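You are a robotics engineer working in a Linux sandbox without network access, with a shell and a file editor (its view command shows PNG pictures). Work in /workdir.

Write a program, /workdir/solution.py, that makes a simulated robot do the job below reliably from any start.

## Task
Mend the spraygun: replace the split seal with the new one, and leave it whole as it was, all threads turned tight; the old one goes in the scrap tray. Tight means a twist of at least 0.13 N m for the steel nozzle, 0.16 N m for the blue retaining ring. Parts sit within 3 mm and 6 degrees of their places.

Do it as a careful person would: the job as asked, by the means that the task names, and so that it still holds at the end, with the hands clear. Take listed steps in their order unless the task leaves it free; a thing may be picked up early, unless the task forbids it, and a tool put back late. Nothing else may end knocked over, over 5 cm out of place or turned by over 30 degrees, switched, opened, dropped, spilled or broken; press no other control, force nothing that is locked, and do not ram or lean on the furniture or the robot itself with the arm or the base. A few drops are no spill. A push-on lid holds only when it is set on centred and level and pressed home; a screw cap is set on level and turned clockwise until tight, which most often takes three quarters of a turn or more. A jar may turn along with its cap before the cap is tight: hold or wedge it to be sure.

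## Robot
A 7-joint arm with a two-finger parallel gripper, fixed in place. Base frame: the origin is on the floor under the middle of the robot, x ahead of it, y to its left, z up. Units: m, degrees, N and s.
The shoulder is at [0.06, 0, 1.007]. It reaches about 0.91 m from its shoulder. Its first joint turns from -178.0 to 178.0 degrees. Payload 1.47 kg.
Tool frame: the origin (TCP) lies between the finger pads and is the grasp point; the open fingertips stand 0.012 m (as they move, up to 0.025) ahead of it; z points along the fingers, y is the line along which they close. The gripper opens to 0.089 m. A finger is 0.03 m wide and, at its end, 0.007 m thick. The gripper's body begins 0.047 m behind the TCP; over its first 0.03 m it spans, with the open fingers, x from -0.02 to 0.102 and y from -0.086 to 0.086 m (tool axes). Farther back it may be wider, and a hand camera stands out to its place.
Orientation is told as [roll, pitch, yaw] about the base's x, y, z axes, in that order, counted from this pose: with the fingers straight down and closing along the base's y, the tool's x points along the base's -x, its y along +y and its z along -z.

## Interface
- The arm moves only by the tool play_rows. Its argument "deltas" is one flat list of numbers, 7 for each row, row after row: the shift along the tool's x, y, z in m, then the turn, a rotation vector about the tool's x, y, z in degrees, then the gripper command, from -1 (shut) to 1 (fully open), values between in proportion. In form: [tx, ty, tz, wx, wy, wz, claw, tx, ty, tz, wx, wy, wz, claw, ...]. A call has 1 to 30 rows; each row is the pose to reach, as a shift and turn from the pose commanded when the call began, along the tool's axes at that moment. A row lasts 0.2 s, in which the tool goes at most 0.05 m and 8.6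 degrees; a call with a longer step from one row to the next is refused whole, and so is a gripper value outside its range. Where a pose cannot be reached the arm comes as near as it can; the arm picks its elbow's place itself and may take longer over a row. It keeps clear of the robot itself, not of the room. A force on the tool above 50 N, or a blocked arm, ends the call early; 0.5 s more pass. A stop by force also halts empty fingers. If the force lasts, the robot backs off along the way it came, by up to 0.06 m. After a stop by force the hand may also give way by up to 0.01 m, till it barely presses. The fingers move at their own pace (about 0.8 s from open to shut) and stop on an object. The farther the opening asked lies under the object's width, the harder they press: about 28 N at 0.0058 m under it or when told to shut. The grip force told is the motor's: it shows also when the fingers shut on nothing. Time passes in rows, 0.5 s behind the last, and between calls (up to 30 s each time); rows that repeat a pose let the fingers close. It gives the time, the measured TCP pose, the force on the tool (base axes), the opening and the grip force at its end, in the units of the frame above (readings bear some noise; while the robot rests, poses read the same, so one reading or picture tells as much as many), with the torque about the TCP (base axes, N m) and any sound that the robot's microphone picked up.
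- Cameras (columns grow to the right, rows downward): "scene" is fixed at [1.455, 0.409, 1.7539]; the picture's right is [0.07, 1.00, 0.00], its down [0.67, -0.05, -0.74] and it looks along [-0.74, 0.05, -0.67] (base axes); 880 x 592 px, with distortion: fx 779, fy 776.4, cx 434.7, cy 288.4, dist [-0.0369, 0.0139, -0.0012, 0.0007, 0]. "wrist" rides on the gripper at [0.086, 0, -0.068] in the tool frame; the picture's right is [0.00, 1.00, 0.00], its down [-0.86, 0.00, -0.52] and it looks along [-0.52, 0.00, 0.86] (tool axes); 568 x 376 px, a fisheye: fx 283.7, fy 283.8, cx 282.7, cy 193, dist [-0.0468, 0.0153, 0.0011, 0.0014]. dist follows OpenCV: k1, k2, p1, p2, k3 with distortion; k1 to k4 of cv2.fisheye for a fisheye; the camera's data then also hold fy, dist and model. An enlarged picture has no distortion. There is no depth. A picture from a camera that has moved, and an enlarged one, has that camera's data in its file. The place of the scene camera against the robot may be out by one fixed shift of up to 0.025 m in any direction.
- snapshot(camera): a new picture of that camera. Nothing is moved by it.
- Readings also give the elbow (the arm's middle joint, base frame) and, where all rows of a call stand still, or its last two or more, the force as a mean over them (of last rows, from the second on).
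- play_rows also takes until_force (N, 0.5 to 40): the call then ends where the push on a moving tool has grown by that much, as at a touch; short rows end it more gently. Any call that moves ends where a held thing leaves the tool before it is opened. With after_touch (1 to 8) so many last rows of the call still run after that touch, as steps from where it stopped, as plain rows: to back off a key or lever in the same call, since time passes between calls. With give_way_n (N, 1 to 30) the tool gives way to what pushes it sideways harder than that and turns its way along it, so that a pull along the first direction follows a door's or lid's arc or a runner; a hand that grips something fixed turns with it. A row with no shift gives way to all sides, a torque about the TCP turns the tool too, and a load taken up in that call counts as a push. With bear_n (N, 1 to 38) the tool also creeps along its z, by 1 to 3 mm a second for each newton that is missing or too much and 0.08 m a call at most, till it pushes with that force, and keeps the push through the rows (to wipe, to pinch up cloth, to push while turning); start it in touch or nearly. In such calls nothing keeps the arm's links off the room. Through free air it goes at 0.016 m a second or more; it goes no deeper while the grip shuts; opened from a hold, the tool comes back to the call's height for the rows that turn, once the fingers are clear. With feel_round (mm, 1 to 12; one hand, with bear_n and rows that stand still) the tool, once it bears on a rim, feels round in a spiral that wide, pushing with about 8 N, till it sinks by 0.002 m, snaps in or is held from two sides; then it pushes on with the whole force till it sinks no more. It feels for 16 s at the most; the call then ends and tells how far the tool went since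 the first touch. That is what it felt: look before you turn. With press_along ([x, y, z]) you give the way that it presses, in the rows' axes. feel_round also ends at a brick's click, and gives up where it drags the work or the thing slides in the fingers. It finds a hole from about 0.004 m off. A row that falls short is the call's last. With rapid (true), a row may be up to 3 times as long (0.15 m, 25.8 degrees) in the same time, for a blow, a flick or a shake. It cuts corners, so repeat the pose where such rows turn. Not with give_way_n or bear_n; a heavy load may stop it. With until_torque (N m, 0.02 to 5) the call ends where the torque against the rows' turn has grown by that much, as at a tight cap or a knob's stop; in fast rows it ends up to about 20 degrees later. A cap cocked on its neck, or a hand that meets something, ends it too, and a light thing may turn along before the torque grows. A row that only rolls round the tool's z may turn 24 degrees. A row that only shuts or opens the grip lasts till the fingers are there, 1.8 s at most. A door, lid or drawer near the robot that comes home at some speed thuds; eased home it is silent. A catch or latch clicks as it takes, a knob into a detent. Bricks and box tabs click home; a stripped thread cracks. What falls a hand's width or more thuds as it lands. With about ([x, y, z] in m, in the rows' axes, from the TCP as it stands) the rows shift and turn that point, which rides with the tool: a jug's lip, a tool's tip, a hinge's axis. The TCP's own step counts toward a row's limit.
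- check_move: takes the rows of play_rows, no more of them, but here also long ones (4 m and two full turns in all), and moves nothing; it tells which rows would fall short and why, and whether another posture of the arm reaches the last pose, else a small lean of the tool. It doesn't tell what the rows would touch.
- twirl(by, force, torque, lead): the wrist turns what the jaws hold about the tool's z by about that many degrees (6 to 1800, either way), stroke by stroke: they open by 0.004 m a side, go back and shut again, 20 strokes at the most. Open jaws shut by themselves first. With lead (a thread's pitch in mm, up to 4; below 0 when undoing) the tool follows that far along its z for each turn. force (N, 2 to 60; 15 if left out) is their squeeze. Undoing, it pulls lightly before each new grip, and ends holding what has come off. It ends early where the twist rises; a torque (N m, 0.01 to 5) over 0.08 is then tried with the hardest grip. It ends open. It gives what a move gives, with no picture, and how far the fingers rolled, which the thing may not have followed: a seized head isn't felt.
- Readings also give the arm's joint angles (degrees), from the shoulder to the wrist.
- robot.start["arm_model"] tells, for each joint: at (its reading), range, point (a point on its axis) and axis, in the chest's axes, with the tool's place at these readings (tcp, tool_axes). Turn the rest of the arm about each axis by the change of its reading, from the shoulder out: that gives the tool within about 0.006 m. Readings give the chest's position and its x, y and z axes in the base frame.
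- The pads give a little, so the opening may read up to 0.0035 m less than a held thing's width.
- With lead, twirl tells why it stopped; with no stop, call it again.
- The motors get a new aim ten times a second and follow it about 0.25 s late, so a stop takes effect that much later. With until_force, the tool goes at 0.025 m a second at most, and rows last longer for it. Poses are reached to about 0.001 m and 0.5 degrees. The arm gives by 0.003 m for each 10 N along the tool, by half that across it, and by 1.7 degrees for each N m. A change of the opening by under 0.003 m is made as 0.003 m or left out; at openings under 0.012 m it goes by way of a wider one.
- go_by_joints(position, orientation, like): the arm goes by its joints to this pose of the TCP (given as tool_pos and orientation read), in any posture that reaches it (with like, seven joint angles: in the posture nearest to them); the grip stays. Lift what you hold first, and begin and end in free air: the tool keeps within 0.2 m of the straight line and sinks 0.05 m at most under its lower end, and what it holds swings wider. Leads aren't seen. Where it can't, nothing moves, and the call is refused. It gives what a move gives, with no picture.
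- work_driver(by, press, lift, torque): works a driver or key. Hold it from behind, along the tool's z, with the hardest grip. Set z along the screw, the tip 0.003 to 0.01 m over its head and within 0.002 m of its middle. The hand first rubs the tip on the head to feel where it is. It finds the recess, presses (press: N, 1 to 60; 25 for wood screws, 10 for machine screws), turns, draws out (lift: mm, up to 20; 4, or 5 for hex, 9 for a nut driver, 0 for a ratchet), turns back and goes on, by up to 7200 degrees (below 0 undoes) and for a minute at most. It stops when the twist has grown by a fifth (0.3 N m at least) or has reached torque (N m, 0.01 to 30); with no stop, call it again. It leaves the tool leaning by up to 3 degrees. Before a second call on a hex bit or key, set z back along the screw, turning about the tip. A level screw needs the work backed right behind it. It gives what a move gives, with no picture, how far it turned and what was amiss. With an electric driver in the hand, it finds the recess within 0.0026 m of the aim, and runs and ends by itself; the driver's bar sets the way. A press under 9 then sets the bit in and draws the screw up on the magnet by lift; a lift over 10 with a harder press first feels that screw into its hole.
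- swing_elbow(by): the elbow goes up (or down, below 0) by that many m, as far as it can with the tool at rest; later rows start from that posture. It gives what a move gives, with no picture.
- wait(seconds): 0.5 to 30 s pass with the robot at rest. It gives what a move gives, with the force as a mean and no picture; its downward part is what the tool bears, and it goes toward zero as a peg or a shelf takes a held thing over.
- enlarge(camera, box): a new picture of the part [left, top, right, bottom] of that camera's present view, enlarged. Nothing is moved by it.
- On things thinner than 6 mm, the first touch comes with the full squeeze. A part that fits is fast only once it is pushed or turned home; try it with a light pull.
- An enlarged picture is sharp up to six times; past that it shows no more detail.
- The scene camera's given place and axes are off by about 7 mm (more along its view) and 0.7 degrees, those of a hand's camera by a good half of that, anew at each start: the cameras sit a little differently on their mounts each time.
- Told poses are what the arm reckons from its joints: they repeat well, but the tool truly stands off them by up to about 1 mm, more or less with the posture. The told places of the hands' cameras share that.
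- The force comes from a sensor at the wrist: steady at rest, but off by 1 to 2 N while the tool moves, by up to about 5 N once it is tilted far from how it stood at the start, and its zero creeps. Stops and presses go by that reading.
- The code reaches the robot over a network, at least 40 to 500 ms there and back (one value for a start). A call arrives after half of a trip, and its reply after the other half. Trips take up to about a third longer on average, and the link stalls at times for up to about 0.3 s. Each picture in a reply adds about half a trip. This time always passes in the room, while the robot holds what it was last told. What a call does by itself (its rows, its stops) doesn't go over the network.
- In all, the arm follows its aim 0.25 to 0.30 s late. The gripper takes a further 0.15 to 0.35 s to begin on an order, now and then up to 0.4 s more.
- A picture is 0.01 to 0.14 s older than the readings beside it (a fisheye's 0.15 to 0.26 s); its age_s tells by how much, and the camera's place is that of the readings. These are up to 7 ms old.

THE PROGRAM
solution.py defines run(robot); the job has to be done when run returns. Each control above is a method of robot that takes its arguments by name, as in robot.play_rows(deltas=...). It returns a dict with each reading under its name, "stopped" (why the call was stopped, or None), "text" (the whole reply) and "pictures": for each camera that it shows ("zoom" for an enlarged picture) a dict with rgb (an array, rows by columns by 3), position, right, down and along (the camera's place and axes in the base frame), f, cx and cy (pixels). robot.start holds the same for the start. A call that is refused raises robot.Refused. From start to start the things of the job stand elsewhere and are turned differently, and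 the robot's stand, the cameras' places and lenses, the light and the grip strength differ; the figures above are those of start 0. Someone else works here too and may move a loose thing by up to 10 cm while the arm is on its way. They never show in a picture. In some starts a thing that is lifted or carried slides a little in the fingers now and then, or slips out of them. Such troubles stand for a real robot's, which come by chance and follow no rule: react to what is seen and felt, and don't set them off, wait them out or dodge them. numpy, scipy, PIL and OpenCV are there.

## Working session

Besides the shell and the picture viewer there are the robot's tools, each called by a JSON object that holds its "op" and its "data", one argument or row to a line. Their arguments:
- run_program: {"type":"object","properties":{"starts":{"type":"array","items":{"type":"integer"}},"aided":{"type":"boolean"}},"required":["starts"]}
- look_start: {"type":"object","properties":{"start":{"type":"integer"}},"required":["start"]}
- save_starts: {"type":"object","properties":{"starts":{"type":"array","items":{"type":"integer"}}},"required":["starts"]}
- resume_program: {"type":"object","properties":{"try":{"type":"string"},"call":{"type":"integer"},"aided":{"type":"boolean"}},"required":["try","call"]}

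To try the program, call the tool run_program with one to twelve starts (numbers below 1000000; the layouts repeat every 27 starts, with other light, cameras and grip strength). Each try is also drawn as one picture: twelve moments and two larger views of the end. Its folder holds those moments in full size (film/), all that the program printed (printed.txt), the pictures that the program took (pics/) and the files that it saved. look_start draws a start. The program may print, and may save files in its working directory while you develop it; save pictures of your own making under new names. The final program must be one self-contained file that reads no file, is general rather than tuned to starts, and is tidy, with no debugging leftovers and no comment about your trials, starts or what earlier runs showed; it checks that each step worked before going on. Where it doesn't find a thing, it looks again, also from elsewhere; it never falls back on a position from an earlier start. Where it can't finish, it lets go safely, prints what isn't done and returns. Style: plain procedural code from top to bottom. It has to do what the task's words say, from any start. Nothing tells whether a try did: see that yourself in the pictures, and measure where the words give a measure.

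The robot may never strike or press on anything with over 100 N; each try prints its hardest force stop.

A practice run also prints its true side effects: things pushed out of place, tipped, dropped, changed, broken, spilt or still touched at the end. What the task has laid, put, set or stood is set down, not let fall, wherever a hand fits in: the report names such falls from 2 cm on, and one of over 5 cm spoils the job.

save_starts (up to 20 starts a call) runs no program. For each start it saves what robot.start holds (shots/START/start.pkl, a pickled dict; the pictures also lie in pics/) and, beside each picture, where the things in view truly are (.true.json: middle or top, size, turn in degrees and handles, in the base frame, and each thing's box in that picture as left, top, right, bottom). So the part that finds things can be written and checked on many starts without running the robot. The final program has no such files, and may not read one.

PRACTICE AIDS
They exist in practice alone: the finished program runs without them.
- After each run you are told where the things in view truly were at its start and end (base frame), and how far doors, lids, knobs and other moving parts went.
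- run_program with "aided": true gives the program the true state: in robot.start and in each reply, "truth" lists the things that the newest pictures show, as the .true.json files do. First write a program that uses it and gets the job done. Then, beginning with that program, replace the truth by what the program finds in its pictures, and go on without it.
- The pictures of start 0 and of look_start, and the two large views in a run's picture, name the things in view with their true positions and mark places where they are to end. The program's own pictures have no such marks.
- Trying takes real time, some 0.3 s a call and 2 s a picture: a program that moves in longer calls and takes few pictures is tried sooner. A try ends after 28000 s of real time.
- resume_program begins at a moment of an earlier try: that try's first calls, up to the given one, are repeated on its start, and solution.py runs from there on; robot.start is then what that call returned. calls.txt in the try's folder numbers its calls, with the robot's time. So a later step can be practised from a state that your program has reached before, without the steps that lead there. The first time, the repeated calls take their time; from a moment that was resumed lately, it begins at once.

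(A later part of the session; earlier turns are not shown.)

```bash
cd /workdir; cat src/p3_fit.py src/p4_colour.py
```

```text
# ---------------------------------------------------------------- outlines of turned parts

def frame_of(pose):
    """A pose is the middle of a part's foot and its lean as a rotation vector about base x and y."""
    return Rotation.from_rotvec([pose[3], pose[4], 0]).as_matrix()


def placed(pose, points):
    return points @ frame_of(pose).T + pose[:3]


def upright(foot):
    return np.r_[foot, 0, 0]


def axis_of(pose):
    return frame_of(pose)[:, 2]


def middle_of(part, pose):
    return pose[:3] + axis_of(pose) * part['height'] / 2


def tilted(part, middle, tilt, heading):
    """The pose of a part with its middle here and its axis tilted by so much toward this heading."""
    pose = np.r_[middle, np.radians(tilt) * turn_about_up(heading)[:2, 1]]
    return pose - np.r_[axis_of(pose) * part['height'] / 2, 0, 0]


def depth_under(part, axis):
    """How far the part's lowest point lies under its middle when its axis points so."""
    corners = [(r, z) for r, low, high in part['drums'] for z in (low, high)] + [(0, 0), (0, part['height'])]
    return max(r * np.hypot(axis[0], axis[1]) + (part['height'] / 2 - z) * axis[2] for r, z in corners)


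def outline(shape, pose, view, blocks=()):
    """The shape's edges that the camera sees, as points and tangents in the shape's own frame."""
    eye = (view['place'] - pose[:3]) @ frame_of(pose)
    walls = [(r, low, r, high) for r, low, high in shape['drums']] + shape.get('cones', [])
    points, tangents = [], []
    for r, z in shape['rims'] + [(r, z) for r, low, high in shape['drums'] for z in (low, high)]:
        count = int(12 + r * 3600)
        points.append(circle(r, z, count))
        tangents.append(np.cross(UP, circle(1, 0, count)))
    for r, low, r_top, high in walls:
        slope, z = (r_top - r) / (high - low), np.arange(low + 0.001, high - 0.0005, 0.0012)[:, None]
        cosine = (r + slope * (eye[2] - low)) / (np.hypot(eye[0], eye[1]) + 1e-9)
        for side in (-1, 1) if abs(cosine) < 0.83 else ():
            outward = turn_about_up(np.degrees(np.arctan2(eye[1], eye[0]) + side * np.arccos(cosine)))[:, 0]
            points.append(outward * (r + slope * (z - low)) + z * UP)
            tangents.append(np.tile(unit(UP + slope * outward), (len(z), 1)))
    points, tangents = np.vstack(points), np.vstack(tangents)
    sight = points[:, None] + unit(eye - points)[:, None] * np.arange(0.0007, 0.07, 0.0007)[:, None]
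    radius, level = np.hypot(sight[..., 0], sight[..., 1]), sight[..., 2]
    hidden = np.zeros(len(points), bool)
    for r, low, r_top, high in walls:
        hidden |= (radius < np.interp(level, [low, high], [r, r_top], 0, 0) - 0.0001).any(1)
    for centre, axes, half in blocks:
        hidden |= (np.abs((placed(pose, sight) - centre) @ axes) < half).all(2).any(1)
    seen = ~hidden & in_picture(view, project(view, placed(pose, points)), 4)
    return points[seen], tangents[seen]


def edge_normals(view, points, tangents):
    pixels = project(view, points)
    along = unit(project(view, points + 1e-4 * tangents) - pixels)
    return pixels, np.stack([-along[..., 1], along[..., 0]], -1).astype(np.float32)


def pixel_size(view, point):
    """Pixels per metre at this point."""
    return view['f'] / max(0.02, (point - view['place']) @ view['axes'][:, 2])


def edge_scores(view, points, tangents, blur):
    """How well each of many sets of outline points lies on edges of the picture, from 0 to 1."""
    sigma = max(0.7, blur * pixel_size(view, points.mean((0, 1))))
    smooth = cv2.GaussianBlur(view['log'], (0, 0), sigma)
    pixels, normals = edge_normals(view, points, tangents)
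    slopes = [sample(cv2.Sobel(smooth, -1, 1 - i, i, scale=sigma / 8), pixels) * normals[..., i, None] for i in (0, 1)]
    strength = np.linalg.norm(slopes[0] + slopes[1], axis=-1)
    return (strength / (strength + 0.05)).mean(1)


def find_edges(view, pose, points, tangents, reach):
    """For each outline point the nearest clear edge across it: its pixel, the normal and a weight."""
    pixels, normals = edge_normals(view, placed(pose, points), tangents @ frame_of(pose).T)
    span = max(2.5, reach * pixel_size(view, pose[:3]))
    steps = np.arange(-np.ceil(span) - 1, np.ceil(span) + 1.1, 0.5)
    sideways = np.column_stack([normals[:, 1], -normals[:, 0]])
    probes = pixels[:, None] + normals[:, None] * steps[:, None]
    profile = np.mean([sample(view['log'], probes + k * sideways[:, None]) for k in (-3, -1.5, 0, 1.5, 3)], 0)
    slope = np.linalg.norm(ndimage.gaussian_filter1d(profile, 2.0, axis=1, order=1, mode='nearest'), axis=2) * 2
    peak = (slope[:, 1:-1] >= slope[:, :-2]) & (slope[:, 1:-1] > slope[:, 2:])
    merit = np.sqrt(slope[:, 1:-1]) * peak * np.exp(-(steps[1:-1] / span) ** 2)
    row, best = np.arange(len(points)), merit.argmax(1) + 1
    before, top, after = slope[row, best - 1], slope[row, best], slope[row, best + 1]
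    offset = steps[best] + 0.25 * np.clip((before - after) / np.minimum(before - 2 * top + after, -1e-9), -1, 1)
    weight = np.clip((top - 0.012) / 0.03, 0, 1) * (merit.max(1) > 0) * in_picture(view, pixels, span)
    return pixels + normals * offset[:, None], normals, weight


def edge_gaps(view, pose, points, edges):
    """The distances, in metres at the part, of the outline from the edges found."""
    pixels, normals, _ = edges
    return ((project(view, placed(pose, points)) - pixels) * normals).sum(1) / pixel_size(view, pose[:3])


def agreement(view, pose, points, tangents):
    """The share of the outline that lies right on an edge."""
    edges = find_edges(view, pose, points, tangents, 0.0006)
    limit = max(0.0003, 0.8 / pixel_size(view, pose[:3]))
    return float(np.mean((np.abs(edge_gaps(view, pose, points, edges)) < limit) & (edges[2] > 0.1)))


def grid_shifts(directions, reaches, steps):
    """Shifts on a grid along these directions."""
    ticks = [np.arange(-int(r / s), int(r / s) + 1) * s for r, s in zip(reaches, steps)]
    return lattice(*ticks) @ np.asarray(directions, float)


def slide(view, shape, pose, shifts, blur, blocks=()):
    """The pose after the shift that lays the outline best on the picture's edges, and its score."""
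    points, tangents = outline(shape, pose, view, blocks)
    if len(points) < 20:
        return pose, 0.0
    thin = max(1, len(points) // 140)
    scores = edge_scores(view, placed(pose, points[::thin]) + shifts[:, None], tangents[::thin] @ frame_of(pose).T, blur)
    return pose + np.r_[shifts[scores.argmax()], 0, 0], scores.max()


def robust(errors, mild=False):
    """Errors squeezed so that a stray edge counts for little."""
    size = 2 * (np.sqrt(1 + errors ** 2) - 1) if mild else np.log1p(errors ** 2)
    return np.sign(errors) * np.sqrt(size)


def fit_pose(views, shape, pose, freedom, blocks=()):
    """Fits the outline to the pictures; each row of freedom is a likely change of the pose.

    Gives the pose and the share of its outline that lies on edges."""
    freedom = np.asarray(freedom, float)
    x = np.zeros(len(freedom))
    for reach in (0.0015, 0.001, 0.0006, 0.0004):
        now = pose + x @ freedom
        lines = [outline(shape, now, v, blocks) for v in views]
        if min(len(points) for points, _ in lines) < 20:
            return now, 0.0
        edges = [find_edges(v, now, *line, reach) for v, line in zip(views, lines)]

        def misfit(y):
            gaps = [edge_gaps(v, pose + y @ freedom, line[0], e) * np.sqrt(e[2]) for v, line, e in zip(views, lines, edges)]
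            return np.r_[robust(np.concatenate(gaps) / (0.3 * reach)), y]

        x = least_squares(misfit, x, max_nfev=20).x
    now = pose + x @ freedom
    return now, float(np.mean([agreement(v, now, *line) for v, line in zip(views, lines)]))


def best_fit(view, shape, guesses, shifts, blur, freedom, blocks=()):
    """Slides the outline from each guessed pose, fits the likeliest few, and gives the best pose and its quality."""
    slid = sorted((slide(view, shape, guess, shifts, blur, blocks) for guess in guesses), key=lambda found: -found[1])
    return max((fit_pose([view], shape, pose, freedom, blocks) for pose, _ in slid[:5]), key=lambda found: found[1])


def fit_mount(views, shape, pose, height_doubt):
    """Fits the place of an upright shape and the wrist camera's mount error to views from several sides."""
    spread = np.r_[0.02, 0.02, height_doubt, 0.004, 0.004, 0.004, 0.01, 0.01, 0.01]
    x = np.zeros(9)

    def state(y):
        return pose + np.r_[(y * spread)[:3], 0, 0], [corrected(v, (y * spread)[3:]) for v in views]

    for reach in (None, 0.001, 0.0006, 0.0004):
        now, seen = state(x)
        first = reach is None
        if first:
            reach, alone = 0.0005, [locate_alone(v, shape, now)[0] for v in seen]
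        else:
            alone = [now] * len(seen)
        lines = [outline(shape, p, v) for v, p in zip(seen, alone)]
        if min(len(points) for points, _ in lines) < 20:
            return now, np.zeros(6), 0.0
        edges = [find_edges(v, p, *line, reach) for v, p, line in zip(seen, alone, lines)]

        def misfit(y):
            there, cameras = state(y)
            gaps = [edge_gaps(v, there, line[0], e) * np.sqrt(e[2]) for v, line, e in zip(cameras, lines, edges)]
            return np.r_[robust(np.concatenate(gaps) / (0.3 * reach), first), 2.5 * y]

        x = least_squares(misfit, x, max_nfev=40).x
    now, seen = state(x)
    return now, (x * spread)[3:], float(np.mean([agreement(v, now, *line) for v, line in zip(seen, lines)]))


def locate_alone(view, shape, pose, reach=0.014):
    """The upright shape's place as one picture shows it, searched across and along the line of sight."""
    sight = unit(pose[:3] - view['place'])
    right = unit(np.cross(view['axes'][:, 1], sight))
    ways = np.array([right, np.cross(sight, right), sight])
    far = np.linalg.norm(pose[:3] - view['place'])
    shifts = grid_shifts(ways, (reach, reach, 0.17 * far), (0.001, 0.001, 0.04 * far))
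    freedom = np.column_stack([ways * [[0.004], [0.004], [0.05 * far]], np.zeros((3, 2))])
    return best_fit(view, shape, [pose], shifts, 0.0007, freedom)


def fit_fallen(view, part, ground, perched, last_axis, blocks):
    """The pose of a part that lies on the ground near this point or, if perched, leans or lies on something there.

    Where the picture does not tell a lying part's two ends apart, its last known axis does."""
    attitudes = [(tilt, heading) for tilt in part['tilts'] for heading in range(0, 360 if tilt < 180 else 1, 10)]
    attitudes += [(0, 0)] + [(16, heading) for heading in range(0, 360 * perched, 45)]
    middle = ground + part['face'][1] / 2 * UP
    upward = (view['place'] - middle) / (view['place'] - middle)[2]
    heights = [depth_under(part, axis_of(tilted(part, middle, *attitude))) for attitude in attitudes]
    guesses = [tilted(part, middle + upward * (ground[2] + height - middle[2]), *attitude)
               for attitude, height in zip(attitudes, heights)]
    shifts, blur = grid_shifts(np.eye(3)[:2], (0.015, 0.015), (0.001, 0.001)), 0.0005
    freedom = np.diag([0.003, 0.003, 0.0002, 0.04, 0.04])
    if perched:
        shifts, blur = np.vstack([shifts[::2] + upward * height for height in (0.001, 0.009, 0.022)]), 0.0007
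        freedom = np.diag([0.003, 0.003, 0.002, 0.08, 0.08])
    pose, quality = best_fit(view, part, guesses, shifts, blur, freedom, blocks)
    if abs(axis_of(pose)[2]) < 0.3:
        turned = np.r_[pose[:3] + part['height'] * axis_of(pose), pose[3:] - np.pi * unit(pose[3:])]
        turned, better = fit_pose([view], part, turned, freedom, blocks)
        if better + 0.06 * last_axis @ axis_of(turned) > quality:
            return turned, better
    return pose, quality


def marks_of(part):
    """The edges, as points and tangents, that show how the cap (its horns) or the baffle (its dots) is turned."""
    if part['name'] == CAP['name']:
        side = np.linspace(-0.002, 0.002, 5)
        points = np.vstack([lattice(0.0105 + side, [-0.0036, 0.0036], [0.035]), lattice([0.0071, 0.0139], side, [0.035])])
        tangents = np.repeat(np.eye(3)[:2], 10, axis=0)
    else:
        points, tangents = circle(0.0012, 0.010, 8) + [0.0122, 0, 0], np.cross(UP, circle(1, 0, 8))
    turns = [turn_about_up(angle).T for angle in range(0, 360, part['repeat'])]
    return np.vstack([points @ turn for turn in turns]), np.vstack([tangents @ turn for turn in turns])


def spin_of(views, part, pose):
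    """How the part is turned about its axis, as far as its symmetry shows."""
    spins = np.arange(0, part['repeat'], 0.5)
    turns = np.array([turn_about_up(spin).T for spin in spins])
    points, tangents = marks_of(part)
    scores = sum(edge_scores(view, pose[:3] + points @ turns, tangents @ turns, 0.0004) for view in views)
    return spins[ndimage.gaussian_filter1d(scores, 8, mode='wrap').argmax()]
# ---------------------------------------------------------------- colours

def tints(view, points):
    """Red and blue against green, and brightness, where these points show; not a number outside the picture."""
    pixels = project(view, points)
    red, green, blue = np.moveaxis(sample(cv2.GaussianBlur(view['log'], (0, 0), 0.7), pixels), -1, 0)
    values = np.stack([red - green, blue - green, green], -1)
    return np.where((in_picture(view, pixels) & (green > 2.7))[..., None], values, np.nan)


def nose_scores(view, places):
    """How much each place looks like the foot of a blue ring with a brass cap on it, from 0 to 1."""
    front = unit((view['place'] - places) * [1, 1, 0])
    basis = np.stack([front, np.cross(UP, front), np.tile(UP, (len(places), 1))], 1)
    near = circle(1, 0)[[12, 13, 14, 15, 0, 1, 2, 3, 4]]
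    ring = np.vstack([near * 0.021 + 0.031 * UP, near[2:7:2] * 0.023 + 0.02 * UP])
    cap = circle(0.011, 0.049, 8)
    beside = np.vstack([lattice([0], [-0.031, 0.031], [0.01, 0.022, 0.034]), [0.026, 0, -0.012]])
    seen = np.nan_to_num(tints(view, places[:, None] + np.vstack([ring, cap, beside]) @ basis))
    on_ring, on_cap, outside = np.split(seen[..., 1] - seen[..., 0], [len(ring), len(ring) + len(cap)], axis=1)
    level, cast = on_ring.mean(1, keepdims=True), np.median(view['log'][..., 2] - view['log'][..., 0])
    return (ramp(on_ring - cast, 0.1, 0.5).mean(1) * ramp(level - on_cap, 0.3, 1.0).mean(1)
            * ramp(level - outside, 0.0, 0.35).mean(1))


def nose_candidates(view):
    """Places within the arm's reach where the picture may show the gun's nose, the likeliest first."""
    blueness = cv2.GaussianBlur(view['log'][..., 2] - view['log'][..., 0], (0, 0), 1)
    rows, columns = np.nonzero(blueness[::2, ::2] > np.median(blueness) + 0.25)
    if not len(rows):
        return []
    sights = rays(view, 2 * np.column_stack([columns, rows]))
    best, places = np.zeros(len(sights)), np.zeros((len(sights), 3))
    for far in np.geomspace(0.15, 2.2, 34):
        feet = view['place'] + sights * far + unit(sights * [1, 1, 0]) * 0.021 - 0.025 * UP
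        within = np.flatnonzero(reach_to_spare(feet + 0.1 * UP, -UP) > -0.08)
        if len(within):
            scores = nose_scores(view, feet[within])
            better = scores > best[within]
            best[within[better]], places[within[better]] = scores[better], feet[within[better]]
    return [places[i] for i in peaks(sights, best, 0.2, 0.07)]


def peaks(points, scores, least, apart, most=4):
    """The indices of the best points that lie this far apart."""
    found = []
    while len(found) < most and scores.max() > least:
        found.append(scores.argmax())
        scores = np.where(np.linalg.norm(points - points[found[-1]], axis=1) < apart, 0, scores)
    return found


def against_bench(view, points):
    return tints(view, points) - view['bench']


def likeness(seen, tint):
    """1 where a tint against the bench is this one, 0 where it is the bench's or some other."""
    own, plain, size = (np.linalg.norm(v * TINT_WEIGHTS, axis=-1) for v in (seen - tint, seen, tint))
    return np.nan_to_num(ramp(plain - own, -0.03, 0.08) * ramp(own / size, 1.1, 0.65))


def wood_likeness(seen):
    return ramp(np.hypot(seen[..., 0], seen[..., 1]), 0.14, 0.08) * ramp(np.abs(seen[..., 2]), 0.7, 0.5)


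def colour_fits(view, part, pose):
    """Whether the part shows its colour in this pose, glare aside; the mottled old seal must only not be green."""
    if abs(axis_of(pose)[2]) > 0.7:
        points = placed(pose, circle(*part['face'], 32))
    else:
        radius, low, high = part['drums'][-1]
        points = placed(pose, np.vstack([circle(radius, z, 24) for z in np.linspace(low + 0.002, high - 0.002, 3)]))
        points = points[np.argsort(np.linalg.norm(points - view['place'], axis=1))[:24]]
    seen = against_bench(view, points)
    if part is OLD_SEAL:
        return likeness(seen, NEW_SEAL['tint']).mean() < 0.25
    glare = sample(view['rgb'], project(view, points)).max(-1) > 248
    return np.maximum(likeness(seen, part['tint']), 0.4 * glare).mean() > 0.25


def stands_out(seen):
    """1 where a map of tints differs from its surroundings."""
    levels = np.clip(np.nan_to_num(seen) * TINT_WEIGHTS * 170 + 128, 0, 255).astype(np.uint8)
    return ramp(np.linalg.norm(levels - cv2.medianBlur(levels, 27).astype(float), axis=-1) / 170, 0.04, 0.09)


def ring_mean(image, radius):
    """The mean of a map of the bench along a circle about each cell."""
    ticks = np.arange(-20, 21) * CELL
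    kernel = ramp(np.abs(np.hypot(*np.meshgrid(ticks, ticks)) - radius), CELL, 0)
    return cv2.filter2D(image, -1, kernel / kernel.sum())


def part_scores(job, view, part):
    """How much the part seems to stand on each cell of the bench, from 0 to 1."""
    radius, height = part['face']
    seen = against_bench(view, job.cells + height * UP)
    like = likeness(seen, part['tint']) if part['tint'] else stands_out(seen)
    return ring_mean(like, radius) * (1 - ring_mean(like, part['drums'][-1][0] + 0.006 + 0.25 * height)) * job.bench


def fallen_scores(job, view, part):
    """How much the part seems to lie on each cell: by what is new since the first picture from here, or by colour."""
    points, radius = job.cells + part['face'][1] / 2 * UP, part['drums'][0][0]
    first = min(job.first_views, key=lambda other: np.linalg.norm(other['place'] - view['place']))
    seen = against_bench(view, points)
    if np.linalg.norm(first['place'] - view['place']) < 0.004:
        then, now = np.nan_to_num(against_bench(first, points)), np.nan_to_num(seen)
        change = np.min([np.linalg.norm((now - np.roll(then, shift, (0, 1))) * TINT_WEIGHTS, axis=-1)
                         for shift in lattice([-1, 0, 1], [-1, 0, 1])], 0)
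        like = ramp(change, 0.05, 0.12) * (1 - 0.6 * wood_likeness(now)) * (1 - likeness(now, TRAY['tint']))
    else:
        like = likeness(seen, part['tint']) if part['tint'] else stands_out(seen)
    like = like.astype(np.float32)
    return cv2.GaussianBlur(like, (0, 0), 0.6 * radius / CELL) * (1 - ring_mean(like, radius + 0.018)) * job.bench


def find_tray(job, views):
    """The red tray's middle and heading, or None if these views do not show all of it."""
    red = np.max([likeness(against_bench(v, job.cells + TRAY['rim'] * UP), TRAY['tint']) for v in views], 0)
    labels, count = ndimage.label(ndimage.binary_opening((red > 0.5) & job.bench, iterations=2))
    for label in range(1, count + 1):
        middle, sides, angle = cv2.minAreaRect((job.cells[labels == label][:, :2] * 1000).astype(np.float32))
        if np.abs(np.sort(sides) / 2000 - TRAY['half']).max() < 0.011:
            return np.r_[np.array(middle) / 1000, job.cells[0, 0, 2]], angle + (90 if sides[0] > sides[1] else 0)
    return None


def gun_heading(job, views):
    """The direction that points away from the gun's handle."""
    along = np.linspace(0.04, 0.12, 17)[:, None]
    handle = along * [-1, 0, -0.11] + [0, 0, 0.066]
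    trigger = along[:12] * [-1, 0, -0.2] + [0, 0, 0.098]
    edge = np.vstack([lattice([-1, 1], np.linspace(-0.9, 0.9, 8), [1]), lattice([-0.9, -0.7, -0.5, 0.5, 0.7, 0.9], [-1, 1], [1])])
    solid = np.vstack([handle, trigger, edge * [0.047, 0.042, 0.007]])
    headings = np.arange(0, 360, 1.0)
    turns = np.array([turn_about_up(heading).T for heading in headings])
    scores = 0
    for view in views:
        inside, outside = (np.nan_to_num(wood_likeness(against_bench(view, job.gun - RING_OVER_BENCH * UP + points @ turns)), nan=0.5)
                           for points in (solid, edge * [0.054, 0.049, 0.004]))
        scores = scores + outside.sum(1) - inside.sum(1)
    return headings[ndimage.gaussian_filter1d(scores, 2, mode='wrap').argmax()]
```

```bash
cd /workdir; cat src/p5_arm.py src/p6_plan.py
```

```text
# ---------------------------------------------------------------- the arm

def tool_axes(yaw, lean=0.0):
    """The fingers point down, or lean by so much toward the camera's side."""
    return turn_about_up(yaw) @ np.diag([-1.0, 1, -1]) @ Rotation.from_euler('y', lean, degrees=True).as_matrix()


def fingertip_reach(opening):
    """How far the fingertips stand ahead of the TCP."""
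    return np.interp(opening, [0, 0.023, 0.035, 0.05, 0.07, 0.089], [0.0243, 0.0252, 0.0246, 0.0229, 0.0186, 0.0123])


def reach_to_spare(places, along):
    """How much of the arm's length is left with the TCP at these places and the fingers pointing along."""
    flange = places - HAND_LENGTH * along - SHOULDER
    outward = unit(flange - (flange * along).sum(-1, keepdims=True) * along)
    return ARM_LENGTH - np.linalg.norm(flange - WRIST_OFFSET * outward, axis=-1)


def forearm(places, along):
    """The wrist's place and the direction from it to the raised elbow, with the TCP at these places."""
    flange = places - HAND_LENGTH * along
    inward = unit(SHOULDER - flange - ((SHOULDER - flange) @ along)[..., None] * along)
    wrist = flange + WRIST_OFFSET * inward
    span, toward = np.linalg.norm(SHOULDER - wrist, axis=-1, keepdims=True), unit(SHOULDER - wrist)
    angle = np.arccos(np.clip((span ** 2 + FOREARM ** 2 - UPPER_ARM ** 2) / (2 * span * FOREARM), -1, 1)) + 0.22
    return wrist, toward * np.cos(angle) + unit(UP - toward[..., 2:] * toward) * np.sin(angle)


def within_reach(place, along=-UP):
    """This place, drawn in toward the robot as far as needed."""
    while reach_to_spare(place, along) < 0 and np.linalg.norm((place - SHOULDER)[:2]) > 0.3:
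        place = place - 0.002 * unit((place - SHOULDER) * [1, 1, 0])
    return place


def azimuth(places):
    return np.degrees(np.arctan2(places[..., 1] - SHOULDER[1], places[..., 0] - SHOULDER[0]))


def take_reading(job, reply, trust=1.0):
    """Notes a reading, and draws the pose believed to be commanded toward it by this share."""
    job.reading = reply
    job.at = np.array(reply['tool_pos'])
    job.axes = Rotation.from_euler('xyz', reply['orientation'], degrees=True).as_matrix() @ tool_axes(0)
    job.aim = job.aim + trust * (job.at - job.aim)
    off = Rotation.from_matrix(job.aim_axes.T @ job.axes).as_rotvec()
    job.aim_axes = job.aim_axes @ Rotation.from_rotvec(trust * off).as_matrix()
    by_wrist = job.neutral - reply['joint angles'][6]
    job.yaw = by_wrist + wrapped(reply['orientation'][2] - by_wrist)
    dbg_reading(job, reply)  # DBG


def play(job, rows, **options):
    """Plays rows of a shift and a turn with the present grip, and tells whether they ran to their end."""
    deltas = np.column_stack([rows, np.full(len(rows), job.claw)])
    reply = job.robot.play_rows(deltas=deltas.ravel().tolist(), **options)
    through = not reply['stopped'] and 'out of reach' not in reply['text']
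    job.aim = job.aim + job.aim_axes @ rows[-1, :3]
    job.aim_axes = job.aim_axes @ Rotation.from_rotvec(rows[-1, 3:], degrees=True).as_matrix()
    small = np.linalg.norm(rows[-1, :3]) < 0.04 and np.linalg.norm(rows[-1, 3:]) < 20
    astray = not through or np.linalg.norm(job.aim - reply['tool_pos']) > 0.0015
    take_reading(job, reply, 1.0 if astray else 0.3 if small else 0.7)
    if job.hold and ('left the tool' in (reply['stopped'] or '') or not grips(job, job.hold)):
        job.hold = None
        raise Slip
    return through


def grips(job, hold):
    return hold.widths[0] - 0.004 < job.reading['opening'] < hold.widths[1] + 0.0025


def move(job, place, axes=None, step=0.03, **options):
    """Goes to this pose in a straight line, and tells whether it got there without a stop."""
    axes = job.aim_axes if axes is None else axes
    while True:
        turn = Rotation.from_matrix(job.aim_axes.T @ axes).as_rotvec(degrees=True)
        way = np.r_[(place - job.aim) @ job.aim_axes, turn]
        count = int(np.ceil(max(np.linalg.norm(way[:3]) / step, np.linalg.norm(turn) / 7, 1)))
        shares = np.minimum(np.arange(1, min(count + 1, 30) + 1) / count, 1)
        through = play(job, shares[:, None] * way, **options)
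        if not through or count <= 30:
            return through


def travel(job, place, axes=None):
    """Goes through free air."""
    for _ in range(2):
        if not move(job, place, axes) and np.linalg.norm(job.at - place) > 0.012:
            raise Trouble('the arm was held up on its way')
        if np.linalg.norm(job.at - place) < 0.0015:
            break
    return True


def roll_to(job, yaw):
    """Turns the upright tool about its own axis."""
    while abs(yaw - job.yaw) > 10:
        by = np.clip(job.yaw - yaw, -170, 170)
        count = int(np.ceil(abs(by) / 20))
        if not play(job, np.minimum(np.arange(1, count + 2) / count, 1)[:, None] * [0, 0, 0, 0, 0, by]):
            raise Trouble('the wrist was held up')


def open_to(job, opening):
    job.hold, job.claw = None, min(2 * opening / FULL_OPENING - 1, 1)
    play(job, np.zeros((1, 6)))


def close_on(job, hold):
    """Shuts the fingers and tells whether they have the width of this hold between them."""
    job.claw = -1
    play(job, np.zeros((1, 6)))
    play(job, np.zeros((2, 6)))
    return grips(job, hold)


def travel_height(job, hold):
    """The TCP's height at which a part so held clears the gun, even if it slides to the fingertips."""
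    return job.gun[2] + (0.123 if hold and hold.part is RING else 0.108)


def rise(job):
    """Goes straight up to where the hand and what it holds clear the gun."""
    height = travel_height(job, job.hold)
    if job.aim[2] < height - 0.004:
        travel(job, within_reach(np.r_[job.aim[:2], height], job.aim_axes[:, 2]))


def raise_elbow(job):
    """Brings the elbow back up if it has swung out to one side, where the forearm would hang low."""
    flange, elbow = job.at - HAND_LENGTH * job.axes[:, 2] - SHOULDER, job.reading['elbow'] - SHOULDER
    if abs(np.cross(unit(flange * [1, 1, 0]), elbow)[2]) > 0.045:
        take_reading(job, job.robot.swing_elbow(by=0.2))


def creep(job, place, axes):
    """Goes where the hand may brush something, and tells whether the way was free."""
    return move(job, place, axes, 0.005, until_force=4)


def go_over(job, place, yaw, lean=0.0, go=travel):
    """Goes to the travelling height over this place; wide turns are made over the gun, where there is room."""
    rise(job)
    over_gun = np.r_[job.gun[:2], travel_height(job, job.hold)]
    if abs(yaw - job.yaw) > 20 or np.linalg.norm((place - job.aim)[:2]) > 0.06:
        if np.linalg.norm(over_gun - job.aim) > 0.005 or job.axes[2, 2] > -0.9995:
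            travel(job, over_gun, tool_axes(job.yaw))
        roll_to(job, yaw)
        raise_elbow(job)
    axes = tool_axes(yaw, lean)
    arrived = go(job, within_reach(np.r_[place[:2], over_gun[2]], axes[:, 2]), axes)
    raise_elbow(job)
    return arrived


def feel_down(job, height, force=4.0, step=0.0015):
    """Lowers the tool gently to this height, and tells whether it met something on the way."""
    return not move(job, np.r_[job.aim[:2], height], step=step, until_force=force)


# ---------------------------------------------------------------- taking pictures

def wrist_view(job, picture):
    """A view of the wrist camera, with the bench's tint in it once the bench is known."""
    view = make_view(picture, job.correction)
    if job.wood is not None:
        seen = np.nan_to_num(tints(view, job.cells[job.bare][::5]), nan=9)
        seen = seen[np.linalg.norm(seen[:, :2] - job.wood[:2], axis=1) < 0.09]
        view['bench'] = np.median(seen, 0) if len(seen) > 15 else job.wood
    return view


def look(job):
    reply = job.robot.snapshot(camera='wrist')
    dbg_truth(job, reply)  # DBG
    return wrist_view(job, reply['pictures']['wrist'])


def look_closely(job, point, half):
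    """An enlarged picture of what lies within this distance of a point."""
    lens = corrected(dict(job.lens, told_axes=job.axes @ job.lens['told_axes'],
                          told_place=job.at + job.axes @ job.lens['told_place']), job.correction)
    size = np.array(lens['rgb'].shape[1::-1])
    span = np.clip(half * lens['f'] / np.linalg.norm(point - lens['place']), 30, 150)
    middle = np.clip(project(lens, point), span, size - span)
    box = [int(edge) for edge in np.r_[middle - span, middle + span]]
    reply = job.robot.enlarge(camera='wrist', box=box)
    dbg_truth(job, reply)  # DBG
    return wrist_view(job, reply['pictures']['zoom'])
# ---------------------------------------------------------------- room for the hand

def signed_distance(taken):
    """Each cell's distance from the taken cells, below zero among them."""
    outside, inside = (cv2.distanceTransform(mask.astype(np.uint8), cv2.DIST_L2, 5) for mask in (~taken, taken))
    return np.clip((outside - inside - 0.5) * CELL, -0.15, 0.15)


def cell_of(job, points):
    index = np.clip(np.rint((points - job.cells[0, 0])[..., :2] / CELL).astype(int), 0, MAP_CELLS - 1)
    return index[..., 0], index[..., 1]


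def by_the_gun(job, points):
    """The points' x and y in the gun's own axes."""
    return np.moveaxis(((points - job.gun) @ turn_about_up(job.heading))[..., :2], -1, 0)


def beyond_tray(job, points):
    """How far the points lie outside the tray's rim; below zero within it."""
    if not job.tray:
        return np.ones(points.shape[:-1])
    return (np.abs((points - job.tray[0]) @ turn_about_up(job.tray[1]))[..., :2] - TRAY['half']).max(-1)


def ground_at(job, place):
    """The point of the bench, the tray's floor or the holder's plate under this place."""
    (x, y), (low, high, half, top) = by_the_gun(job, place), GUN_BOXES[0]
    height = TRAY['floor'] if beyond_tray(job, place) < 0 else top if low < x < high and abs(y) < half else 0
    return np.r_[place[:2], job.cells[0, 0, 2] + height]


def height_map(job, clutter_height, without=None):
    """How high things stand on the bench, if whatever is not known by name has this height."""
    heights, (x, y), gap = job.clutter * clutter_height, by_the_gun(job, job.cells), beyond_tray(job, job.cells)
    for low, high, half, top in GUN_BOXES:
        heights = np.maximum(heights, top * ((x > low) & (x < high) & (np.abs(y) < half)))
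    heights = np.maximum(heights, TRAY['rim'] * ((gap > -0.006) & (gap < 0.001)))
    for part in PARTS:
        if part is not without and part['name'] in job.places:
            under = np.linalg.norm((job.cells - job.places[part['name']])[..., :2], axis=-1) < part['drums'][0][0]
            heights = np.maximum(heights, under * (part['face'][1] + 0.012))
    return heights


def room_map(job, clutter_height=TALL, without=None):
    """For each level over the bench, the distance from whatever reaches up to it."""
    heights = height_map(job, clutter_height, without)
    levels = np.arange(0, TALL + 2.5 * LEVEL, LEVEL)
    return np.array([signed_distance(heights > max(level - 0.001, 0.001)) for level in levels])


def room_at(job, room, points):
    level = np.clip(((points[..., 2] - job.cells[0, 0, 2]) / LEVEL).astype(int), 0, len(room) - 1)
    return room[(level, *cell_of(job, points))]


def in_plain_view(job, view, part):
    """The cells on which the gun, the tray's rim and the other parts would not hide the middle of this part."""
    heights, middle = height_map(job, 0, part), part['face'][1] / 2
    points = job.cells + middle * UP
    upward = (view['place'] - points) / (view['place'] - points)[..., 2:]
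    return ~np.any([heights[cell_of(job, points + upward * (height - middle))] > height
                    for height in np.arange(0.014, 0.19, 0.008)], 0)


@lru_cache
def hand_points(opening):
    """Points, in the tool's frame, on the faces with which the hand would come down on something."""
    tip, across = fingertip_reach(opening), np.linspace(-1, 1, 5)
    side = np.vstack([lattice(0.015 * across, opening / 2 + np.array([0, 0.007]), [tip]),
                      lattice(0.015 * across, opening / 2 + np.array([0.012, 0.017]), [tip - 0.007]),
                      lattice([-0.015, 0.015], opening / 2 + np.array([0, 0.02]), [tip - 0.02, tip - 0.035]),
                      lattice(0.02 * across, np.linspace(0.006, opening / 2 + 0.042, 6), [tip - 0.054]),
                      lattice(np.linspace(0.03, 0.104, 7), [0.01, 0.03], [-0.047]),
                      lattice(0.04 * across, np.linspace(0.007, 0.056, 5), [-0.077])])
    return np.vstack([side, side * [1, -1, 1]])


def room_for_hand(job, room, places, axes, points):
    """The least distance between other things and the hand, wrist or forearm, for each of these places of the TCP."""
    wrist, to_elbow = forearm(places, axes[:, 2])
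    arm = np.stack([places - back * axes[:, 2] for back in (0.145, 0.195, HAND_LENGTH)]
                   + [wrist + far * to_elbow for far in (0, 0.06, 0.12, 0.18)], 1)
    radii = np.array([0.045, 0.05, 0.055, 0.055, 0.06, 0.07, 0.07])
    return np.minimum(room_at(job, room, places[:, None] + points @ axes.T).min(1),
                      (room_at(job, room, arm - radii[:, None] * UP) - radii).min(1))


def workable(job, hold, places, yaw, headroom=None):
    """Whether the arm, its wrist well bent, reaches these places and this far, or the travelling height, over them."""
    along = tool_axes(yaw, hold.lean)[:, 2]
    above = places + headroom * UP if headroom else places * [1, 1, 0] + travel_height(job, hold) * UP
    twist = wrapped(azimuth(places) - 180 - job.neutral) + job.neutral - yaw
    bent = np.minimum(forearm(places, along)[1] @ along, forearm(above, along)[1] @ along) > -0.96
    return (reach_to_spare(above, along) > 0) & (np.abs(twist) < 150 - 0.3 * abs(hold.lean)) & bent


def way_from_gun(job, places):
    """Points at the travelling height on the way from the gun to each of these places."""
    way = job.gun + (places - job.gun)[..., None, :] * np.linspace(0, 1, 12)[:, None]
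    return way * [1, 1, 0] + travel_height(job, None) * UP


# ---------------------------------------------------------------- holds

def hold_for(part, lean=0.0, offset=0.0, axis=UP, yaw=0.0):
    """A way to hold a part whose axis points so, or None if the pads would get too little of it.

    A hold has the tool's lean, the part's possible widths and, in the tool's frame, the part's axis and its foot:
    the point of the ground under its middle."""
    axes, middle = tool_axes(yaw, lean), depth_under(part, axis)
    widths, sideways = (part['width'], part['width']), abs(axis @ axes[:, 1])
    if axis[2] < 0.99:
        widths = (part['width'], 2 * part['drums'][0][0] + 0.002)
    if abs(axis[2]) > 0.7:
        low, top = np.array(part['hold']) + middle - part['height'] / 2
    else:
        low, top = middle - 0.012, middle + 0.001
        if sideways > 0.98:
            widths, sideways = (part['drums'][-1][2], part['height'] + 0.002), 0
    height = max(low, 0.0013 + 0.015 * abs(np.sin(np.radians(lean))))
    overlap = top - height + offset * np.tan(np.radians(lean))
    if sideways > 0.3 or overlap < 0.0035:
        return None
    fingertips = -offset * tool_axes(yaw)[:, 0] + height * UP
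    foot = np.array([0, 0, fingertip_reach(widths[0])]) - fingertips @ axes
    return SimpleNamespace(part=part, lean=lean, offset=offset, widths=widths, foot=foot, axis=axis @ axes,
                           sideways=sideways, overlap=overlap)


def tool_place(hold, foot, yaw):
    """Where the TCP is when the part so held has its foot here."""
    return foot - tool_axes(yaw, hold.lean) @ hold.foot


def with_lean(hold, lean):
    """The same hold with the tool leaning otherwise."""
    before, after = (UP @ axes * depth_under(hold.part, axes @ hold.axis) for axes in (tool_axes(0, hold.lean), tool_axes(0, lean)))
    return SimpleNamespace(**dict(vars(hold), lean=lean, foot=hold.foot + before - after))


def upright_lean(hold):
    """The tool's lean at which the held part would stand upright."""
    return np.degrees(np.arctan2(hold.axis[0], -hold.axis[2]))


def righting(hold):
    """The hold leant so that the part settles upright, or on its side if it was upside down; None if it cannot be."""
    lean = np.clip(upright_lean(hold), *LEAN_RANGE)
    before, after = abs(upright_lean(hold) - hold.lean), abs(upright_lean(hold) - lean)
    return with_lean(hold, lean) if abs(hold.axis[1]) < 0.7 and after < (110 if before > 120 else 36) else None


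def grasp_cost(hold, standing):
    """A standing part is best taken square, any other so that the wrist can then set it upright."""
    shallow, upright_hold = 3 * max(0.0055 - hold.overlap, 0), righting(hold)
    if standing:
        return shallow + 0.4 * abs(hold.offset) + 0.0004 * abs(hold.lean)
    askew = 0.0001 * min(abs(upright_lean(hold) - upright_hold.lean), 40) if upright_hold else 0.011
    return shallow + 0.2 * abs(hold.offset) + 0.00004 * abs(hold.lean) + 0.01 * hold.sideways + askew


def plan_grasp(job, part, failed):
    """The hold, yaw and opening that leave the hand most room at this part, and whether it may yet brush something."""
    foot, axis = job.places[part['name']], job.part_axes[part['name']]
    low, tall = (room_map(job, height, part) for height in (0 if job.clutter[cell_of(job, foot)] else LOW, TALL))
    leans, offsets = (0, -8, 8, -16, 16, -22, 28, *LEAN_RANGE), (0, -0.004, 0.004, -0.008, 0.008, -0.011, 0.011)
    options = []
    for lean, offset, yaw in lattice(leans, offsets, job.neutral + np.arange(-150, 151, 7.5)):
        hold, axes = hold_for(part, lean, offset, axis, yaw), tool_axes(yaw, lean)
        place = tool_place(hold, foot, yaw)[None] if hold else None
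        if not hold or not workable(job, hold, place, yaw, 0.06)[0]:
            continue
        cost = grasp_cost(hold, axis[2] > 0.99) + 1e-5 * abs(yaw - job.yaw) + 0.002 * ~workable(job, hold, place, yaw)[0]
        cost += 0.006 * sum(abs(wrapped(yaw - other, 180)) < 20 and abs(lean - leant) < 12 for other, leant in failed)
        on_the_way = room_for_hand(job, tall, way_from_gun(job, place[0])[6:], axes, hand_points(FULL_OPENING)).min()
        for slack in (0.016, 0.009):
            opening = hold.widths[1] + slack
            sure, unsure = (room_for_hand(job, room, place, axes, hand_points(opening))[0] for room in (low, tall))
            unsure = min(unsure, on_the_way)
            merit = 2 * min(sure, 0.001) + min(sure, 0.005) + 0.25 * min(sure, 0.016)
            merit += 0.15 * min(unsure, 0.01) + 0.2 * min(unsure, 0)
            options.append((merit - cost + 0.3 * slack, hold, yaw, opening, unsure < 0.003))
    if not options:
        raise Trouble(f"the {part['name']} lies out of reach")
    dbg(job, 'grasp', *max(options, key=lambda option: option[0]))  # DBG
    return max(options, key=lambda option: option[0])[1:]


def room_for_next_grasp(job, room, part, axis, yaw, feet):
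    """The room that the hand would have, at each of these places, to take up or right a part left with this axis."""
    if abs(axis[2]) > 0.8:
        settled, grasps = np.sign(axis[2]) * UP, [(0 if axis[2] > 0 else LEAN_RANGE[0], yaw)]
    else:
        settled, heading = unit(axis * [1, 1, 0]), np.degrees(np.arctan2(axis[1], axis[0]))
        grasps = [(lean, job.neutral + wrapped(heading + turn - job.neutral)) for lean, turn in ((-16, 180), (28, 0))]
    rooms = []
    for lean, turned in grasps:
        hold = hold_for(part, lean, 0, settled, turned)
        places = tool_place(hold, feet, turned)
        clear = room_for_hand(job, room, places, tool_axes(turned, lean), hand_points(hold.widths[1] + 0.016))
        rooms.append(np.where(workable(job, hold, places, turned), clear, -0.02))
    return np.max(rooms, 0)


def parking_merits(job, room, hold, feet, yaws):
    """How good each of these places is, with each of these yaws, for setting the held part down."""
    cells, points = cell_of(job, feet), hand_points(hold.widths[1] + 0.016)
    around = room[0][cells] - hold.part['drums'][0][0]
    spread = [np.linalg.norm(feet - place, axis=1) - 0.03 for place in job.places.values()] + [around + 0.02]
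    inside = signed_distance(~job.bench)[cells]
    merit = (np.minimum(around, 0.015) + 0.5 * np.minimum(np.min(spread, 0), 0.06) + np.minimum(inside, 0.05)
             + 0.2 * np.minimum(inside, 0.1) + 0.1 * np.minimum(reach_to_spare(feet + 0.22 * UP, -UP), 0.06)
             - 0.08 * np.linalg.norm((feet - job.gun)[:, :2], axis=1)
             + np.minimum(room_at(job, room, way_from_gun(job, feet)).min(1) - 0.09, 0))
    usable = job.bare[cells] & (around > 0.005) & (inside > 0.035) & (beyond_tray(job, feet) > 0.02)
    merits = []
    for yaw in yaws:
        places, axes = tool_place(hold, feet, yaw), tool_axes(yaw, hold.lean)
        clear = np.minimum(room_for_hand(job, room, places, axes, points),
                           room_for_next_grasp(job, room, hold.part, axes @ hold.axis, yaw, feet))
        roomy = 2 * np.minimum(clear, 0.008) + np.minimum(clear, 0.025) - 2e-5 * abs(yaw - job.yaw)
        merits.append(np.where(usable & workable(job, hold, places, yaw), merit + roomy, -1))
    return np.array(merits)


def free_places(job, centre, radius):
    feet = job.cells[::4, ::4][job.bare[::4, ::4]]
    return feet[np.linalg.norm((feet - centre)[:, :2], axis=1) < radius]


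def plan_parking(job, hold):
    """The best free place on the bench, the yaw for setting the held part down there, and their merit."""
    feet, yaws = free_places(job, job.gun, 0.27), job.neutral + np.arange(-150, 151, 20.0)
    merits = parking_merits(job, room_map(job), hold, feet, yaws)
    yaw, spot = np.unravel_index(merits.argmax(), merits.shape)
    if merits.max() < -0.1:
        raise Trouble('there is no free place on the bench')
    dbg(job, 'parking', hold, feet[spot], yaws[yaw], merits.max())  # DBG
    return feet[spot], yaws[yaw], merits.max()


def low_way(job, room, hold, foot, yaw):
    """Poses of the tool that carry the held part close over the bench to this place; None if there is no room."""
    lean = np.degrees(np.arcsin(job.aim_axes[2, 0]))
    start = job.aim + job.aim_axes @ with_lean(hold, lean).foot
    far = np.linalg.norm((foot - start)[:2])
    start[2] = max(start[2], foot[2] + 0.05 * (far > 0.03))
    count = 3 * int(1 + max(far / 0.03, abs(yaw - job.yaw) / 15, abs(hold.lean - lean) / 15))
    poses, rooms = [], []
    for share in np.linspace(0, 1, count + 1):
        leaning, turned = with_lean(hold, lean + share * (hold.lean - lean)), job.yaw + share * (yaw - job.yaw)
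        under = start + share * (foot - start) * [1, 1, 0]
        place, axes = tool_place(leaning, under, turned), tool_axes(turned, leaning.lean)
        poses.append((place, axes))
        rooms.append(min(room_for_hand(job, room, place[None], axes, hand_points(hold.widths[1]))[0],
                         room_at(job, room, under) - hold.part['drums'][0][0]))
        if rooms[-1] < np.clip(rooms[0], 0, 0.008) or not workable(job, leaning, place[None], turned, 0.001)[0]:
            return None
    return poses[::3]


def plan_low_parking(job, hold, least_merit):
    """A place nearby, a yaw and a low way there, for a part that has just been lifted off the bench; or None."""
    room, feet, yaws = room_map(job), free_places(job, job.aim, 0.16), job.yaw + np.arange(-135, 136, 15.0)
    if not len(feet):
        return None
    merits = parking_merits(job, room, hold, feet, yaws)
    effort = 0.2 * np.linalg.norm((feet - job.aim)[:, :2], axis=1) + 1e-4 * np.abs(yaws - job.yaw)[:, None]
    good = np.argwhere(merits > least_merit)
    order = good[np.argsort((effort - merits)[merits > least_merit])]
    for yaw, spot in [*order[:20], *order[20::len(order) // 100 + 1]]:
        way = low_way(job, room, hold, feet[spot], yaws[yaw])
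        if way:
            dbg(job, 'parking low', hold, feet[spot], yaws[yaw], merits[yaw, spot], len(way))  # DBG
            return feet[spot], yaws[yaw], way
    return None


def plan_scrapping(job, hold):
    """The hold, leaning if the reach calls for it, and the yaw for setting the held part down in the tray."""
    room, points, options = room_map(job), hand_points(hold.widths[1] + 0.009), []
    for lean in (0, -10, 10):
        leaning = with_lean(hold, np.clip(upright_lean(hold), -10, 10) + lean)
        for yaw in job.neutral + np.arange(-150, 151, 7.5):
            place = tool_place(leaning, job.tray[0] + TRAY['floor'] * UP, yaw)[None]
            if workable(job, leaning, place, yaw)[0]:
                clear = room_for_hand(job, room, place, tool_axes(yaw, leaning.lean), points)[0]
                options.append((min(clear, 0.01) - 0.0006 * abs(lean) - 1e-5 * abs(yaw - job.yaw), leaning, yaw))
    if not options:
        raise Trouble('the scrap tray is out of reach')
    dbg(job, 'scrapping', *max(options, key=lambda option: option[0]))  # DBG
    return max(options, key=lambda option: option[0])[1:]
```

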